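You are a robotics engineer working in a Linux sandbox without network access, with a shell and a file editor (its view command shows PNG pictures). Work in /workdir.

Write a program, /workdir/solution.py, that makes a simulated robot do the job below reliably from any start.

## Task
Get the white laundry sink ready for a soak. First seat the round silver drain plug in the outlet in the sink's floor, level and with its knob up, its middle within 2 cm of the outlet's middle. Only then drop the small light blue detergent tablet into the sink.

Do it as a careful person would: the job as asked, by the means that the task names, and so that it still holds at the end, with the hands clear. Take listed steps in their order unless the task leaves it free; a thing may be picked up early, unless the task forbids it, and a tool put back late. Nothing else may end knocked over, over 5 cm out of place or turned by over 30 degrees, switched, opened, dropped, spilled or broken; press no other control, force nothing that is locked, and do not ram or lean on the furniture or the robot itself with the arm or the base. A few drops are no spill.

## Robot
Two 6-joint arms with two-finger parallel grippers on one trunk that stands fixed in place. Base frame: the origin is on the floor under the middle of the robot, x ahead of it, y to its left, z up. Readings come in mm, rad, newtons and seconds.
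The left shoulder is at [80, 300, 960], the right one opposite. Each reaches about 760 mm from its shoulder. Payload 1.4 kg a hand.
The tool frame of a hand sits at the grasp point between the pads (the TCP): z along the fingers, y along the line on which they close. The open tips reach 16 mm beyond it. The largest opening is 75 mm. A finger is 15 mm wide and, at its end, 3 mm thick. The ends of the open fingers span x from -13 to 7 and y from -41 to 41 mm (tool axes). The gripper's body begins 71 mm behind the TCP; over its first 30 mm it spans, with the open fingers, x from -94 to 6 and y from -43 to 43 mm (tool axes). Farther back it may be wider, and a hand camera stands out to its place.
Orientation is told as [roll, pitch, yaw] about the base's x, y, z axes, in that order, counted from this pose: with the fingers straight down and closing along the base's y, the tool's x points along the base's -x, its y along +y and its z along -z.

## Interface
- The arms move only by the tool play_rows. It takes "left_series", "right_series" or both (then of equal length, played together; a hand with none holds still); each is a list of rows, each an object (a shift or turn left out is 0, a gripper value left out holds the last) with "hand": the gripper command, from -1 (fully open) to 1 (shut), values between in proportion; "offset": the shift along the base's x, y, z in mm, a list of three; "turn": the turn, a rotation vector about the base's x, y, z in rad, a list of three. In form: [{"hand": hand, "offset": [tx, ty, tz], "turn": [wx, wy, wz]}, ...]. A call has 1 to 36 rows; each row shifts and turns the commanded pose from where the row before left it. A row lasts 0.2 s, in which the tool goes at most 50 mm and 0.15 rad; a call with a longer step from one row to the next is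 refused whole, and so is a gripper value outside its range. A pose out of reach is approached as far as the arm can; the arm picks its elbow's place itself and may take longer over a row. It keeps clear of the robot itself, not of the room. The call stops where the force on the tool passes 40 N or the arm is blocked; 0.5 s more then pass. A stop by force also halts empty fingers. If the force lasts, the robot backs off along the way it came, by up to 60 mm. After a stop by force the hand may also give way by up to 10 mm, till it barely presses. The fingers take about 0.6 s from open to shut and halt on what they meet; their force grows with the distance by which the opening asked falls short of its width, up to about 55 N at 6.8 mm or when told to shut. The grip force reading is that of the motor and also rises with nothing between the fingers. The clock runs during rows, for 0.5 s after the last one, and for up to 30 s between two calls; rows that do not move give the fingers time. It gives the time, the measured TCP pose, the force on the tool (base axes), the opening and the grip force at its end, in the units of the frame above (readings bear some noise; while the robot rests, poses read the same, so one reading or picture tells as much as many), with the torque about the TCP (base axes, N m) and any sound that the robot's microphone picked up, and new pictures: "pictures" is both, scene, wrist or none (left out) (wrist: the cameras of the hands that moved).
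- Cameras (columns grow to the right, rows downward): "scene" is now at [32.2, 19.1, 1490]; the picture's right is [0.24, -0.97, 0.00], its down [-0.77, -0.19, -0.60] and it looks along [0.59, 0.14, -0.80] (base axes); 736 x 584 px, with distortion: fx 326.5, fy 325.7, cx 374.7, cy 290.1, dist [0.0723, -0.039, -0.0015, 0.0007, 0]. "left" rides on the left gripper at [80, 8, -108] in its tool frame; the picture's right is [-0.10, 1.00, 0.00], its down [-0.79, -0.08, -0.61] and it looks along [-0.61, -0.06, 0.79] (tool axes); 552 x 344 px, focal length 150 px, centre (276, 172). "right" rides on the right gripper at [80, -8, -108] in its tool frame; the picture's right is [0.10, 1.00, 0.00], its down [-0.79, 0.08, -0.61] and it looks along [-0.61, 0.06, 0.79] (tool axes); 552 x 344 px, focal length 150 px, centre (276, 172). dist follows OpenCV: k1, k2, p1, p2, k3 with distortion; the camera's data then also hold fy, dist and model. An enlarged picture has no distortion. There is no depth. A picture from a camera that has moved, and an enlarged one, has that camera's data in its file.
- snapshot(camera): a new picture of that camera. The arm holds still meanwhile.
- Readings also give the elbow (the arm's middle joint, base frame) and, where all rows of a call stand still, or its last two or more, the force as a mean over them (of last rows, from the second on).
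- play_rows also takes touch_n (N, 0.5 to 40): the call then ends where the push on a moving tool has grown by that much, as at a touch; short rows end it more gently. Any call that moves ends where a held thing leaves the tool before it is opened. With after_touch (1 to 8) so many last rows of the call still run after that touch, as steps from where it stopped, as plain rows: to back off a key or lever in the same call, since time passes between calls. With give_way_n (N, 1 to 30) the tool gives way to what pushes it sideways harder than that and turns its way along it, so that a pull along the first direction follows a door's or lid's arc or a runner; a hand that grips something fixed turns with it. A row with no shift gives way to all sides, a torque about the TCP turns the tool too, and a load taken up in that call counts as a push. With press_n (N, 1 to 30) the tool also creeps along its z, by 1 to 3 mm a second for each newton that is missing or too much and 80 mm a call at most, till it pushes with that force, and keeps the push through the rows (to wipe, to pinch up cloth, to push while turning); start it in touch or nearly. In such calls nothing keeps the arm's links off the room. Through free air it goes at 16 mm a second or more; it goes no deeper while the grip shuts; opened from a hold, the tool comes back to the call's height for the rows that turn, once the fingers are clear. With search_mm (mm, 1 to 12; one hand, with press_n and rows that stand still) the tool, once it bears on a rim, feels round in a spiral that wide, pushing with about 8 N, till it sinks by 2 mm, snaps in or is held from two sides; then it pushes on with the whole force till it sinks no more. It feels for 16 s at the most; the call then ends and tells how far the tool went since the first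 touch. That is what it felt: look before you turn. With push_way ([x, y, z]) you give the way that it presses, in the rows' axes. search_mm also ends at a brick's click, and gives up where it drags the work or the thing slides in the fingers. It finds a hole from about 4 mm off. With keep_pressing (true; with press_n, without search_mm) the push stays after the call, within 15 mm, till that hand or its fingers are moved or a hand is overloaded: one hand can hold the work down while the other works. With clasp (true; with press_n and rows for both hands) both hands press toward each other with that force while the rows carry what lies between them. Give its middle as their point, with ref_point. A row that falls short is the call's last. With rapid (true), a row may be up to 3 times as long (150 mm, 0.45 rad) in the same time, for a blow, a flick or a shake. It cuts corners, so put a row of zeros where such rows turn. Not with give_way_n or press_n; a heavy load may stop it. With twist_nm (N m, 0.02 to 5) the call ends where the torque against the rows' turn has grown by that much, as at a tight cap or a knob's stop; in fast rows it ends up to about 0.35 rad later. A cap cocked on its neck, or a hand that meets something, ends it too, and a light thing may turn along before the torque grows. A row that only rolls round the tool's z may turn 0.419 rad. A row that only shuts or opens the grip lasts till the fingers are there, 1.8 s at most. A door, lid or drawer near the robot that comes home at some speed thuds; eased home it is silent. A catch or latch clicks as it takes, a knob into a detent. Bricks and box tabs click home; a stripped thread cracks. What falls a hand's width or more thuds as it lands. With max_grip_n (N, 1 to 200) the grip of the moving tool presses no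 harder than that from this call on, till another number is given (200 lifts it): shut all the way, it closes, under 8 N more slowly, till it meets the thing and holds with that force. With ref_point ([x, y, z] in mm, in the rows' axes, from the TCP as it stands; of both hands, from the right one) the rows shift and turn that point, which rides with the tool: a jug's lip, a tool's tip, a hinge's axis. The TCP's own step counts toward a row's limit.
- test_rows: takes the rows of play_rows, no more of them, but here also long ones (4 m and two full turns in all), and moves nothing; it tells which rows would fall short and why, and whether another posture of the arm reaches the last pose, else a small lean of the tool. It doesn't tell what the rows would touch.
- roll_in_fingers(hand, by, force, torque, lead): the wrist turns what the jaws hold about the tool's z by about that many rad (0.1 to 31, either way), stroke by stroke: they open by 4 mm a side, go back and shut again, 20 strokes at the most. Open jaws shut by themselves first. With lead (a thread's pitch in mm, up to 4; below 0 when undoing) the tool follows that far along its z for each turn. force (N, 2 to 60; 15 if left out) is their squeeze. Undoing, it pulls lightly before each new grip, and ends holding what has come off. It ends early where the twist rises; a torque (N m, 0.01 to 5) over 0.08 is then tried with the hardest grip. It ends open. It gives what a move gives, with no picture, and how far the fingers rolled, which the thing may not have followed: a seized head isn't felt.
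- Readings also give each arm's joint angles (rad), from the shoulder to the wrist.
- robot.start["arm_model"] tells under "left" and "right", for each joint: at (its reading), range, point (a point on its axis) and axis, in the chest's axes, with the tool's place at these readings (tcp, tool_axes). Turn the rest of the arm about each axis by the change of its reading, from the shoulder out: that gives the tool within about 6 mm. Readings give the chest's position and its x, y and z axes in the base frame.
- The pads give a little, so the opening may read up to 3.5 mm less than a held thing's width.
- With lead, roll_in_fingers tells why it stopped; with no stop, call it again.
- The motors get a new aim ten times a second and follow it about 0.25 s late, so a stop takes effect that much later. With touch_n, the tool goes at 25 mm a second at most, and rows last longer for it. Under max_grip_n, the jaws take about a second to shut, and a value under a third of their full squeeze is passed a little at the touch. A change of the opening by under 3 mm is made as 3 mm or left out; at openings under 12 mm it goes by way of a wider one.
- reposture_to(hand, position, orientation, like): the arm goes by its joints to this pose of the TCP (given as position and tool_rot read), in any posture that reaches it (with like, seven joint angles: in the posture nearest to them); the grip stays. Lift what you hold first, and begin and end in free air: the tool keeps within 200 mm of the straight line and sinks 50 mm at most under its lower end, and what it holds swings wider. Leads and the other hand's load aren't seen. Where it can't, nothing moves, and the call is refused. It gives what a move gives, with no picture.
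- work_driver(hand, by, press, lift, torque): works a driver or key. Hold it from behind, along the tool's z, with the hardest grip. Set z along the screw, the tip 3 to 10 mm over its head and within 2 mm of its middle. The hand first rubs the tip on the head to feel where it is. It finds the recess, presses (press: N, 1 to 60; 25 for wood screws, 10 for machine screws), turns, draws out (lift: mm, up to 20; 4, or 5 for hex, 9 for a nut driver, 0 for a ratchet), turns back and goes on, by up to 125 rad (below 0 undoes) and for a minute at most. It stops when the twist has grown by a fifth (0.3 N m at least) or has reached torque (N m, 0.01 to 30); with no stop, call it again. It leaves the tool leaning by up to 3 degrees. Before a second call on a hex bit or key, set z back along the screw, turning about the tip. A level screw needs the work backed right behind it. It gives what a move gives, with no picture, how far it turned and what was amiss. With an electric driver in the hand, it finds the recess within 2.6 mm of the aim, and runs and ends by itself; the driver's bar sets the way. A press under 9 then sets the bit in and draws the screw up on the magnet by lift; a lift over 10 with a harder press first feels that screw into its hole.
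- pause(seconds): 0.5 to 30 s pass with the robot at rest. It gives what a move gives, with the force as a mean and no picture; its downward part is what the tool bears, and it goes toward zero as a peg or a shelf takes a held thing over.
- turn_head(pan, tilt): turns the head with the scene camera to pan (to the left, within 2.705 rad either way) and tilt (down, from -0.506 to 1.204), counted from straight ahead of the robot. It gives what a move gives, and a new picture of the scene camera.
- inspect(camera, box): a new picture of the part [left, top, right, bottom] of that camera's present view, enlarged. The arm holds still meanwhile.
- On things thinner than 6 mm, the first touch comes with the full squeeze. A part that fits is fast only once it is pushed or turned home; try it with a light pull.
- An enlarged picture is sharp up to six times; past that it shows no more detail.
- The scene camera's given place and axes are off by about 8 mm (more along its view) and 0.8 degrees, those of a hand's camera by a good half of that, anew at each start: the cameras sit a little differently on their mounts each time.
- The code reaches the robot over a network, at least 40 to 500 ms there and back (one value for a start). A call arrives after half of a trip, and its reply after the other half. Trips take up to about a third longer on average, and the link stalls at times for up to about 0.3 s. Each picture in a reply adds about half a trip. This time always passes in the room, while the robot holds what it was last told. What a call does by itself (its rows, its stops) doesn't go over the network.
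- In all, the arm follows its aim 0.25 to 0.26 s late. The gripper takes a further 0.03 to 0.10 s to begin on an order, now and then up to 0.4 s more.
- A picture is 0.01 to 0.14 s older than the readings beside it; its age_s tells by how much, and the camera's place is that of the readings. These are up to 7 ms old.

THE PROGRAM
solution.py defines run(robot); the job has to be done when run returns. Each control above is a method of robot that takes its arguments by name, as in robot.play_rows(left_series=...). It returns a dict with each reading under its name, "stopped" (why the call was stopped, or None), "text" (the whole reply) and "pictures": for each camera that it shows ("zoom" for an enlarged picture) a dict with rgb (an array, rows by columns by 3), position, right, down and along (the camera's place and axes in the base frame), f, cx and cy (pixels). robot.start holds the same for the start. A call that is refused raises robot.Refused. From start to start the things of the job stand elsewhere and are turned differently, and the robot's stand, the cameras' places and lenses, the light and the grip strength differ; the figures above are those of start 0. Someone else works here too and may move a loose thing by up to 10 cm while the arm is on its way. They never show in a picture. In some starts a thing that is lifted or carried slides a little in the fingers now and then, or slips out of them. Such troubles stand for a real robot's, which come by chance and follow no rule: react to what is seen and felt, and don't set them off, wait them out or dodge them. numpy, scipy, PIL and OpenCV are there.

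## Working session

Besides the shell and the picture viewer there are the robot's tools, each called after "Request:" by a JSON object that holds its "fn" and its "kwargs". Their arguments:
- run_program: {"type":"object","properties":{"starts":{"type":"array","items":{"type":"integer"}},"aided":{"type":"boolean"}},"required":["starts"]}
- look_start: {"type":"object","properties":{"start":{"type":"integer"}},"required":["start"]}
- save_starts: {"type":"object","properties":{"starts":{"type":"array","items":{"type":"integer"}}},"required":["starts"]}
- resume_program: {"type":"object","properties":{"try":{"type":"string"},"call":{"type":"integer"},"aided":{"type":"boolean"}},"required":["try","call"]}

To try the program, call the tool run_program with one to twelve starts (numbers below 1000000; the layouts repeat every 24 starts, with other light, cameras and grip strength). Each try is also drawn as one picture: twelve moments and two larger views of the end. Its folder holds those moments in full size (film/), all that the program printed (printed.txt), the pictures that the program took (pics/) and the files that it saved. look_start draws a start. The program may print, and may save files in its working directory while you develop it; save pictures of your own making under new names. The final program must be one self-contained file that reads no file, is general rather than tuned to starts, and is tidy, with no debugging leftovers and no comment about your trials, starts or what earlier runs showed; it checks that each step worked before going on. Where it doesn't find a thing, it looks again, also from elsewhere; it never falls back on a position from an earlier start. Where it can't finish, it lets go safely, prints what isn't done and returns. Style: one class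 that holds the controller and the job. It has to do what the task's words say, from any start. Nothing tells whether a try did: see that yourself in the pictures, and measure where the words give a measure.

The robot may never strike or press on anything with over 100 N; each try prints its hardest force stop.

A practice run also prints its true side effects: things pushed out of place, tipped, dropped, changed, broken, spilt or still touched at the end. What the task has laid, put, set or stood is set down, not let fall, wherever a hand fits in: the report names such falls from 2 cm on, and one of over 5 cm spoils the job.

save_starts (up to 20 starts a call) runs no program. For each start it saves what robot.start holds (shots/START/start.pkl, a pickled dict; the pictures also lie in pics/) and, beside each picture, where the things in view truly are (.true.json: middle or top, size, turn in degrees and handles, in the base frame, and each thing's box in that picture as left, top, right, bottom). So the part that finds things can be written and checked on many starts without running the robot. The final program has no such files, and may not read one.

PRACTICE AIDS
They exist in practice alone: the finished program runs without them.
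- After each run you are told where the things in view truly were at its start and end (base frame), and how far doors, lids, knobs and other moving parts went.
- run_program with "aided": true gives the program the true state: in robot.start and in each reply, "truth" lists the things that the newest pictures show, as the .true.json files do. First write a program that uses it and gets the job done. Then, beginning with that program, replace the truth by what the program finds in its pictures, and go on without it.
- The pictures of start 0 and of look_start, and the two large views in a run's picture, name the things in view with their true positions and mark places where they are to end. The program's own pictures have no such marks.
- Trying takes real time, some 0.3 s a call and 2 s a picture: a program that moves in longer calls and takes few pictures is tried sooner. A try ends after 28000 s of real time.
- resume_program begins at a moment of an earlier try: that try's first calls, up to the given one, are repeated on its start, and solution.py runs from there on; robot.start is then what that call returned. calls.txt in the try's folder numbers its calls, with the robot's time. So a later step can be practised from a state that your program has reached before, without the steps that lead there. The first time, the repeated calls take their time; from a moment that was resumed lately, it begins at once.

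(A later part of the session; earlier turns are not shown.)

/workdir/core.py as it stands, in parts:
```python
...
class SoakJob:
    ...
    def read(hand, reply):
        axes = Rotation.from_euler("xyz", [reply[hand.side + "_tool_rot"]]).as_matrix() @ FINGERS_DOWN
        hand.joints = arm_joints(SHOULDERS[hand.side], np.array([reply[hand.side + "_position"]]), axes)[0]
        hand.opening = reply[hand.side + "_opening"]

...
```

```bash
cd /workdir && sed -n 660,960p core.py; cat tail.py; cat sum.sh; cat tr.sh
```

```text
        return place is not None and self.spot(hand, name)

    @staticmethod
    def looks_at(hand, name):
        return sum(sighting.label[0] == name for sighting in hand.sightings)

    def note(self, hand, name, place):
        """Adds a sighting and adjusts the joints' offsets to it. A loose thing that disagrees has been moved."""
        tcp, axes = self.pose(hand)
        on_tower = self.in_sink_frame(hand, place)[2] > RIM_HEIGHT / 2
        sighting = SimpleNamespace(
            label=(name, hand.moves[name]), joints=hand.joints[0], seen=(place - tcp) @ axes, guess=place,
            height=FLOOR_HEIGHT + on_tower * TOWER[1, 2] + (name == "tablet") * TABLET_SIZE[2] / 2)
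        hand.sightings.append(sighting)
        offsets, marks, misfit = self.adjust(hand)
        if misfit > 4.5 and name != "outlet":
            hand.moves[name] += 1
            sighting.label = (name, hand.moves[name])
            offsets, marks, misfit = self.adjust(hand)
        hand.offsets, hand.mount = offsets, self.mount_for(hand, offsets)
        hand.marks.update({label[0]: mark for label, mark in sorted(marks.items())})
        if self.looks_at(hand, "outlet"):
            hand.sink = hand.marks["outlet"] - self.sink_axes @ OUTLET_IN_SINK
        hand.sink = np.r_[hand.sink[:2], FLOOR_HEIGHT + hand.marks[name][2] - sighting.height]

    def adjust(self, hand):
        """The offsets and the things' places that agree best with all sightings, and the newest thing's misfit."""
        newest = {sighting.label: sighting for sighting in hand.sightings}
        which = np.array([list(newest).index(sighting.label) for sighting in hand.sightings])
        joints = np.array([sighting.joints for sighting in hand.sightings])
        seen = np.array([sighting.seen for sighting in hand.sightings])
        heights = np.array([sighting.height for sighting in newest.values()])
        is_outlet = np.array([name == "outlet" for name, _ in newest])
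        rays, distances = unit(seen - hand.eye), np.linalg.norm(seen - hand.eye, axis=1)
        # The joints' play differs from pose to pose, so sightings from far off count less.
        slack = .6 + .003 * distances + 1.5 * np.linalg.norm(joints - joints[-1], axis=1) ** .5
        depth_share = np.array([.04 if sighting.label[0] == "tablet" else .02 for sighting in hand.sightings])
        depth_slack = np.hypot(slack, depth_share * distances)

        def misfits(values):
            offsets, marks = values[:6], values[6:].reshape(-1, 3)
            places, axes, _ = arm_links(self.mount_for(hand, offsets), joints + offsets)
            miss = np.einsum("ni,nij->nj", marks[which] - places, axes) - seen
            deep = (miss * rays).sum(1)
            misses = np.c_[(miss - deep[:, None] * rays) / slack[:, None], deep / depth_slack]
            raised = marks[:, 2] - heights
            return np.r_[misses.ravel(), raised.mean() / 3.5, (raised - raised.mean()) / 2,
                         (marks[is_outlet] - self.outlet_from_head)[:, :2].ravel() / 18, offsets / USUAL_OFFSETS]

        fit = least_squares(misfits, np.concatenate([hand.offsets, *(s.guess for s in newest.values())]), x_scale="jac")
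        per_sighting = np.linalg.norm(fit.fun[:4 * len(which)].reshape(-1, 4), axis=1)
        return fit.x[:6], dict(zip(newest, fit.x[6:].reshape(-1, 3))), per_sighting[which == which[-1]].max()

    def sink_floor(self, hand, height=0.):
        return self.in_room(hand, patch(height * UP, *FLOOR_HALF))

    def tower_top(self, hand, height=0.):
        middle = np.r_[TOWER.mean(0)[:2], TOWER[1, 2] + height]
        return self.in_room(hand, patch(middle, *(TOWER[1, :2] - TOWER[0, :2]) / 2))

    def map_clutter(self, hand):
        """Boxes round the seated plug, and round the pink soap and the red lantern in all pictures of the tower."""
        shot = self.shoot(hand, self.tower_top(hand))
        self.tower_shots += [shot] if shot else []
        hand.clutter = [OUTLET_IN_SINK + np.array([[-40., -40., 0.], [40., 40., 28.]])]
        for view in (self.view_of(hand, *shot) for shot in self.tower_shots):
            red, green, blue = colours(view)
            for kind, (height, leeway) in ((blue > 1.12 * green, SOAP), (blue <= 1.12 * green, LANTERN)):
                for outline in blobs(kind & (red > 1.7 * green)):
                    foot = self.in_sink_frame(hand, on_level(view, outline, hand.sink[2] + TOWER[1, 2]))
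                    box = np.array([foot.min(0) - leeway, foot.max(0) + [leeway, leeway, height]])
                    if box_distance(np.median(foot, 0)[:2], TOWER[:, :2]) < 0 and 30 < np.ptp(foot[:, 1]) < 250:
                        hand.clutter.append(box)

    # ---- The sink and the plug

    def find_sink(self):
        """Finds the basin's rim and the outlet within it with the head camera."""
        for pan, tilt in ((.1, .95), (.4, 1.05), (-.25, 1.05), (.1, .7)):
            self.head_view = as_view(self.robot.turn_head(pan=pan, tilt=tilt)["pictures"]["scene"])
            view = self.enlarge("scene", self.head_view, on_level(
                self.head_view, self.head_view.centre * [[.35, .35], [1.65, 1.65]], FLOOR_HEIGHT))
            score, sink, yaw = fit_rim(view)
            self.sink_axes = turned(yaw * UP)
            self.outlet_from_head = self.spot_from_head("outlet", sink + self.sink_axes @ OUTLET_IN_SINK, 40)
            if score > .1 and self.outlet_from_head is not None:
                self.left.sink = self.right.sink = sink
                return
        raise RuntimeError("the sink and its outlet are not in sight")

    def spot_from_head(self, name, centre, reach):
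        """Where on the sink's floor the head camera sees the thing near the centre, or None."""
        view = self.enlarge("scene", self.head_view, patch(centre, reach + 50, reach + 50))
        if view is None:
            return None
        score, place = fit_shape(view, SHAPES[name], patch(centre, reach, reach))
        return on_level(view, project(view, place[None]), FLOOR_HEIGHT)[0] if score > LEAST_SCORE else None

    def plug_is_seated(self):
        """Checked by the head camera; the model only matches a plug that lies level with its knob up."""
        plug = self.spot_from_head("plug", self.outlet_from_head, 24)
        return plug is not None and np.linalg.norm(plug - self.outlet_from_head) < SEAT_TOLERANCE

    def survey_sink(self, hand):
        """Looks at the sink's floor till the plug is found and the outlet has been seen from two sides."""
        plug_seen = False
        for lookout in SINK_LOOKOUTS[hand.side] * 2:
            if not self.go_to_lookout(hand, lookout):
                continue
            self.calibrate_eye(hand)
            if self.looks_at(hand, "outlet") == 0:
                self.search(hand, "outlet", patch(self.outlet_from_head, 100, 100))
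            elif self.looks_at(hand, "outlet") == 1:
                self.spot(hand, "outlet", 40)
            plug_seen = (plug_seen and self.spot(hand, "plug")) or self.search(hand, "plug", self.sink_floor(hand))
            if plug_seen and self.looks_at(hand, "outlet") >= 2:
                return
        raise RuntimeError("the outlet is not in sight" if plug_seen else "the plug is not in sight")

    def knob_grips(self, hand, centre, tilts=KNOB_TILTS):
        """For each tilt the best tool axes for holding the knob of a plug at this centre, and their worth."""
        angles = grid(tilts, np.radians(np.arange(-150, 151, 6)))
        axes = pointing(angles[..., 1].ravel(), angles[..., 0].ravel())
        worth = self.grip_worth(hand, grip_place("plug", centre, axes), axes, KNOB_OPENING).reshape(len(tilts), -1)
        return axes.reshape(len(tilts), -1, 3, 3)[np.arange(len(tilts)), worth.argmax(1)], worth.max(1)

    def plug_grips(self, hand, target):
        """Tool axes for taking the plug and for setting it down. They share their tilt, so the plug stays level."""
        taking, taking_worth = self.knob_grips(hand, hand.marks["plug"])
        setting, setting_worth = self.knob_grips(hand, hand.marks[target])
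        worth = taking_worth + setting_worth + np.minimum(taking_worth, setting_worth)
        return (taking[worth.argmax()], setting[worth.argmax()]) if worth.max() > -np.inf else (None, None)

    def study_outlet(self):
        """One close look at the outlet, from above the pose in which the plug will be set down."""
        hand = self.left
        axes = self.plug_grips(hand, "outlet")[1]
        if self.looks_at(hand, "outlet") < 3 and axes is not None:
            above = grip_place("plug", hand.marks["outlet"], axes) + 1.4 * HOVER_HEIGHTS[0] * UP
            if self.travel(hand, (above, axes), KNOB_OPENING):
                self.spot(hand, "outlet")

    def move_plug(self, hand, target):
        """Takes the plug by its knob, carries it low and sets it down on the target. False if a step fails."""
        if not self.take(hand, "plug", lambda: (self.plug_grips(hand, target)[0], KNOB_OPENING)):
            return False
        axes, worth = self.knob_grips(hand, hand.marks[target], [tilt_of(hand.taken_at[1])])
        axes = axes[0] if worth[0] > -np.inf else self.plug_grips(hand, target)[1]
        if axes is None:
            raise RuntimeError(f"the {target} is out of reach")
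        place = grip_place("plug", hand.marks[target], axes)
        if not self.carry(hand, "plug", (place + CARRY_HEIGHT * UP, axes), 14.):
            return False
        self.set_down(hand, (place, axes), KNOB_OPENING)
        hand.marks["plug"] = hand.marks[target]
        return self.spot(hand, "plug")

    def plug_needs_relay(self, has_failed):
        """True if the right hand reaches the plug and the left one cannot, or barely can and has failed at it."""
        self.right.sink = self.left.sink
        left, right = (self.knob_grips(hand, self.left.marks["plug"])[1].max() for hand in (self.left, self.right))
        right_can = right > -np.inf and self.right.taken_at is None
        if left == -np.inf and not right_can:
            raise RuntimeError("the plug is out of reach")
        return right_can and (left == -np.inf or (has_failed and left < min(right, LEAST_MARGIN)))

    def relay_plug(self):
        """The right hand sets the plug down where the left one can take it."""
        hand = self.right
        self.park(self.left)
        self.survey_sink(hand)
        hand.marks["middle of the sink"] = self.in_room(hand, WITHIN_BOTH_REACHES)
        self.move_plug(hand, "middle of the sink")
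        self.left.moves["plug"] += 1
        self.park(hand)

    def plug_is_on_outlet(self):
        """By the left hand's sightings."""
        marks = self.left.marks
        return np.linalg.norm((marks["plug"] - marks["outlet"])[:2]) < .6 * SEAT_TOLERANCE

    def seat_plug(self):
        hand = self.left
        for attempt in range(ATTEMPTS):
            self.survey_sink(hand)
            seated = self.plug_is_on_outlet()
            if not seated and self.plug_needs_relay(attempt > 0):
                self.relay_plug()
                continue
            if not seated:
                self.study_outlet()
                if not (self.move_plug(hand, "outlet") and self.plug_is_on_outlet()):
                    continue
            self.park(hand)
            if seated or self.plug_is_seated():
                self.done["plug"] = True
                return
        raise RuntimeError("the plug would not go into its seat")

    def keep_plug_seated(self):
        if not self.plug_is_seated():
            self.done["plug"] = False
            self.seat_plug()

    # ---- The tablet

    def survey_tower(self):
        """Looks at the tower's top from two sides or more. False if the tablet is not there."""
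        hand, seen = self.right, False
        for lookout in TOWER_LOOKOUTS:
            if not self.go_to_lookout(hand, lookout):
                continue
            self.calibrate_eye(hand)
            top = self.tower_top(hand, TABLET_SIZE[2] / 2)
            seen_now = (seen and self.spot(hand, "tablet", 40)) or self.search(hand, "tablet", top)
            self.map_clutter(hand)
            if seen and seen_now:
                break
            seen = seen or seen_now
        return seen

    def tablet_grip(self):
        """Tool axes and opening for taking the tablet across its width or, if that is better, its length."""
        hand, choices = self.right, []
        self.map_clutter(hand)
        angles = grid([0, np.pi], np.radians([-12, -6, 0, 6, 12]), np.radians(np.arange(0, 58, 2.5))).reshape(-1, 3)
        for quarter, width in ((0, TABLET_SIZE[1]), (np.pi / 2, TABLET_SIZE[0])):
            axes = pointing(hand.tablet_yaw + quarter + angles[:, 0] + angles[:, 1], angles[:, 2])
            places = grip_place("tablet", hand.marks["tablet"], axes)
            worth = self.grip_worth(hand, places, axes, width + 26, GRIPS["tablet"].slant)
            worth -= 25 * abs(angles[:, 1]) + quarter
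            choices.append((worth.max(), axes[worth.argmax()], width + 26))
        worth, axes, opening = max(choices, key=lambda choice: choice[0])
        return axes if worth > -np.inf else None, opening

    def put_tablet(self):
        """Lets the tablet go off the plug, as low in the sink as there is room. False if it was lost on the way."""
        hand = self.right
        self.keep_plug_seated()
        choices = grid(np.arange(-120, 61, 30), np.arange(-180, -29, 30), DROP_HEIGHTS,
                       np.radians(np.arange(-60, 91, 15)), np.radians([-20, -10, 0, 10])).reshape(-1, 5)
        x, y, fall, yaw, tip = choices[np.linalg.norm(choices[:, :2] - OUTLET_IN_SINK[:2], axis=1) > 110].T
        centres = self.in_room(hand, np.c_[x, y, fall + (TABLET_SIZE[2] + TABLET_SIZE[0] * abs(np.sin(tip))) / 2])
        axes = pointing(yaw, tilt_of(self.pose(hand)[1]) + tip)
        places = grip_place("tablet", centres, axes)
        opening = hand.opening + 24
        worth = self.grip_worth(hand, places, axes, opening) - 15 * abs(tip) - .15 * fall
        best = worth.argmax()
        if worth[best] == -np.inf:
            raise RuntimeError("the sink's floor is out of the right hand's reach")
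        if not self.carry(hand, "tablet", (places[best] + CARRY_HEIGHT * UP, axes[best]), 28.):
            return False
        self.glide(hand, (places[best], axes[best]), 7.)
        self.release(hand, opening)
        hand.marks["tablet"] = np.r_[centres[best, :2], hand.sink[2] + TABLET_SIZE[2] / 2]
        return True

    def tablet_is_in_sink(self):
        """Searched for by the left hand, whose camera sees all of the sink's floor."""
        hand = self.left
        found = any(self.go_to_lookout(hand, lookout)
                    and self.search(hand, "tablet", self.sink_floor(hand, TABLET_SIZE[2] / 2))
                    for lookout in SINK_LOOKOUTS["left"])
        self.park(hand)
        return found

    def drop_tablet(self):
        hand = self.right
        hand.sink = self.left.sink
        for _ in range(ATTEMPTS):
            on_tower = self.survey_tower()
            if on_tower and not (self.take(hand, "tablet", self.tablet_grip) and self.put_tablet()):
                continue
            seen_in_sink = on_tower and self.spot(hand, "tablet", 40)
            self.park(hand)
            if not (seen_in_sink or self.tablet_is_in_sink()):
                raise RuntimeError("the tablet is not in sight")
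            self.done["tablet"] = True
            return
        raise RuntimeError("the tablet could not be carried to the sink")


def run(robot):
    SoakJob(robot).run()


# ======== debug tail
import pickle, time, traceback
_LOG = []; _MOVES = []; _SIGHT = []; _T = {}; _TXT = []
np.set_printoptions(precision=1, suppress=True)
def _say(*a): _TXT.append(' '.join(str(x) for x in a))
class _Rob:
    def __init__(s, r):
        s.r = r; s.Refused = r.Refused; s.start = r.start; s.t = 0; s.truth(r.start)
    def truth(s, rep):
        for t in rep.get('truth') or []:
            if t['name'] == 'bath soap box' and t['centre'][2] < 800: continue
            o = _T.get(t['name'])
            if o and 'centre' in t and 'cord' not in t['name'] and np.linalg.norm(np.subtract(o['centre'], t['centre'])) > 1.5 and t['name'] not in ('plug', 'detergent tablet'):
                _say('   MOVED', t['name'], o['centre'], t['centre'])
            _T[t['name']] = t
    def __getattr__(s, n):
        def f(**k):
            rep = getattr(s.r, n)(**k); s.truth(rep); s.t = rep.get('t', s.t)
            if n == 'play_rows': _MOVES.append((k, {a: b for a, b in rep.items() if a not in ('pictures', 'truth')}))
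            if rep.get('stopped'): _say('   STOP', n, rep['stopped'])
            if 'out of reach' in rep['text']: _say('   OUT OF REACH')
            for l in rep['text'].split('\n'):
                if 'sound' in l.lower() or 'heard' in l.lower(): _say('   SOUND', l)
            return rep
        return f
def _true(name):
    t = _T.get({'plug': 'plug', 'outlet': 'laundry sink plug hole', 'tablet': 'detergent tablet'}[name])
    if t is None: return np.full(3, np.nan)
    return np.array(t.get('centre', t.get('top')), float) - (13 * UP if name == 'plug' else 0)
def _wrap(owner, name, after):
    g = globals() if owner is None else None
    f = g[name] if owner is None else getattr(owner, name)
    def w(*a, **k):
        t = time.process_time(); out = f(*a, **k); after(out, time.process_time() - t, *a, **k); return out
    if owner is None: g[name] = w
    else: setattr(owner, name, w)
def _ang(axes): return np.degrees([np.arctan2(-axes[0, 1], axes[1, 1]), np.arccos(-axes[2, 2])])
def _fs(o, dt, view, shape, places):
    n = [k for k, v in SHAPES.items() if v is shape] or ['fingers']
    _LOG.append(dict(kind=n[0], view=view, corners=places[::len(places)-1, ::places.shape[1]-1], shape=places.shape, out=o, truth=_true(n[0]) if n[0] != 'fingers' else None))
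    _say(f'  fit#{len(_LOG)-1} {n[0]} {o[0]:.3f}', o[1] - _true(n[0]) if n[0] != 'fingers' else '', f'{dt:.1f}s')
def _ft(o, dt, view, places):
    _LOG.append(dict(kind='tablet', view=view, corners=places[::len(places)-1, ::places.shape[1]-1], shape=places.shape, out=o, truth=_true('tablet'), tyaw=_T.get('detergent tablet', {}).get('yaw')))
    _say(f'  fit#{len(_LOG)-1} tablet', o and (o[0] - _true('tablet'), round((np.degrees(o[1]) - _T.get('detergent tablet', {}).get('yaw', 0) + 90) % 180 - 90)), f'{dt:.1f}s')
_wrap(None, 'fit_shape', _fs); _wrap(None, 'fit_tablet', _ft)
_wrap(None, 'fit_rim', lambda o, dt, v: _say('rim', round(o[0], 2), o[1], round(np.degrees(o[2])), f'{dt:.1f}s'))
_wrap(SoakJob, 'note', lambda o, dt, s, h, n, p: _say('  note', n, h.moves[n], 'err', h.marks[n] - _true(n), 'last', h.marks[n] - s.pose(h)[0] - s.pose(h)[1] @ h.sightings[-1].seen, 'off', np.degrees(h.offsets)))
_wrap(SoakJob, 'note', lambda o, dt, s, h, n, p: _SIGHT.append((h.side, h.sightings[-1], _true(n), h.eye, len(_LOG)-1)))
_wrap(SoakJob, 'calibrate_eye', lambda o, dt, s, h: _say('  eye', h.eye - h.lens.origin))
def _rt(o, dt, s, h, goal, opening):
    m = s.margins(h, *o, opening); i = np.unravel_index(m.argmin(), m.shape)
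    _say(f't={s.robot.t:.0f} route', h.side, goal[0], _ang(goal[1]), f'margin {m.min():.0f} at {i[0]} by {i[1]} end {m[-1].min():.0f} by {m[-1].argmin()} len {np.linalg.norm(np.diff(o[0],axis=0),axis=1).sum():.0f} {dt:.1f}s')
_wrap(SoakJob, 'route', _rt)
_wrap(SoakJob, 'follow', lambda o, dt, s, h, places, axes, *a: _say('  moved', o, 'miss', s.pose(h)[0] - places[-1], np.degrees(turn_between(axes[-1], s.pose(h)[1]))))
_wrap(SoakJob, 'play', lambda o, dt, s, h, rows, **k: _say('  grip', h.opening) if 'hand' in rows[0] and 'offset' not in rows[0] else None)
def _mc(o, dt, s, h):
    _LOG.append(dict(kind='clutter', view=s.view_of(h, *s.tower_shots[-1]), sink=h.sink))
    _say('  clutter', *[b.ravel().round().astype(int).tolist() for b in h.clutter[1:]])
    c = _T.get('emergency lantern'); tall = [b for b in h.clutter[1:] if b[1, 2] - b[0, 2] > 100]
    if c and tall: _say('  lantern front err', [round(s.in_room(h, b[0])[0] - (c['centre'][0] - 50)) for b in tall])
_wrap(SoakJob, 'map_clutter', _mc)
for _n in ('take', 'move_plug', 'plug_needs_relay', 'put_tablet', 'plug_is_seated', 'tablet_is_in_sink', 'survey_tower', 'plug_is_on_outlet'):
    _wrap(SoakJob, _n, lambda o, dt, s, *a, _n=_n: _say('=', _n, o))
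def _mg(o, dt, s, h, places, axes, opening, tips=False):
    if len(places) == 1: _say('  final margin', o.min().round(), 'by', o.argmin(), 'slack', (o[0, 29] / 3 + 5).round(1))
_wrap(SoakJob, 'margins', _mg)
def run(robot):
    r = _Rob(robot)
    try:
        SoakJob(r).run()
    except Exception:
        _say(traceback.format_exc()); print(traceback.format_exc()[-600:])
    p = _T.get('plug', {}); _say('plug truth', p)
    print('t', r.t, 'stops', sum('STOP' in l for l in _TXT), 'takes', sum(l.startswith('= take') for l in _TXT))
    open('trace.txt', 'w').write('\n'.join(_TXT) + '\n')
    pickle.dump((_MOVES, _SIGHT, {a: b for a, b in robot.start.items() if a != 'pictures'}), open('moves.pkl', 'wb'))
    pickle.dump(_LOG, open('log.pkl', 'wb'))
#!/bin/bash
# anomalies of a batch
for d in runs/$1_start*; do echo "== $d"; sed -e 's/  */ /g; s/\[ /[/g; s/ [0-9.]*s$//' $d/trace.txt | awk '
/STOP/{print substr($0,1,95)} /MOVED|OUT OF|SOUND|Error/{print} /^= .*False/ && !/needs_relay/{c++; if(!(c==1 && /on_outlet/))print} /needs_relay True/{print} /tablet None/{print}
/route/{for(i=1;i<=NF;i++) if($i=="margin"){m=$(i+1);at=$(i+3);by=$(i+5)}; if(m<18 && !(at<4 && (by==27||by==28))) print}
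/fit#.* plug /{if($3<0.058)print} /fit#.* outlet /{if($3<0.1)print}'; done
#!/bin/bash
# compact trace
sed -e 's/  */ /g; s/\[ /[/g; s/ [0-9.]*s$//' runs/$1/trace.txt | grep -v "^ eye\|^ clutter\|fingers" | cut -c1-150
```

```bash
cd /workdir && cp core.py solution.py && python - <<'E'
import ast,re
src=open('solution.py').read()
t=ast.parse(src)
names=[n.name for n in ast.walk(t) if isinstance(n,(ast.FunctionDef,ast.ClassDef))]
for n in t.body:
    if isinstance(n,ast.Assign):
        for x in ast.walk(n.targets[0]):
            if isinstance(x,ast.Name): names.append(x.id)
print('used once:',[n for n in names if len(re.findall(r'\b'+n+r'\b',src))<2])
print('max line',max(map(len,src.splitlines())), 'open(' in src, 'truth' in src)
E
python -m pyflakes solution.py 2>&1 | head; tail -5 solution.py
```

```text
used once: ['__init__']
max line 120 False False
python3.13: No module named pyflakes
        raise RuntimeError("the tablet could not be carried to the sink")


def run(robot):
    SoakJob(robot).run()
```

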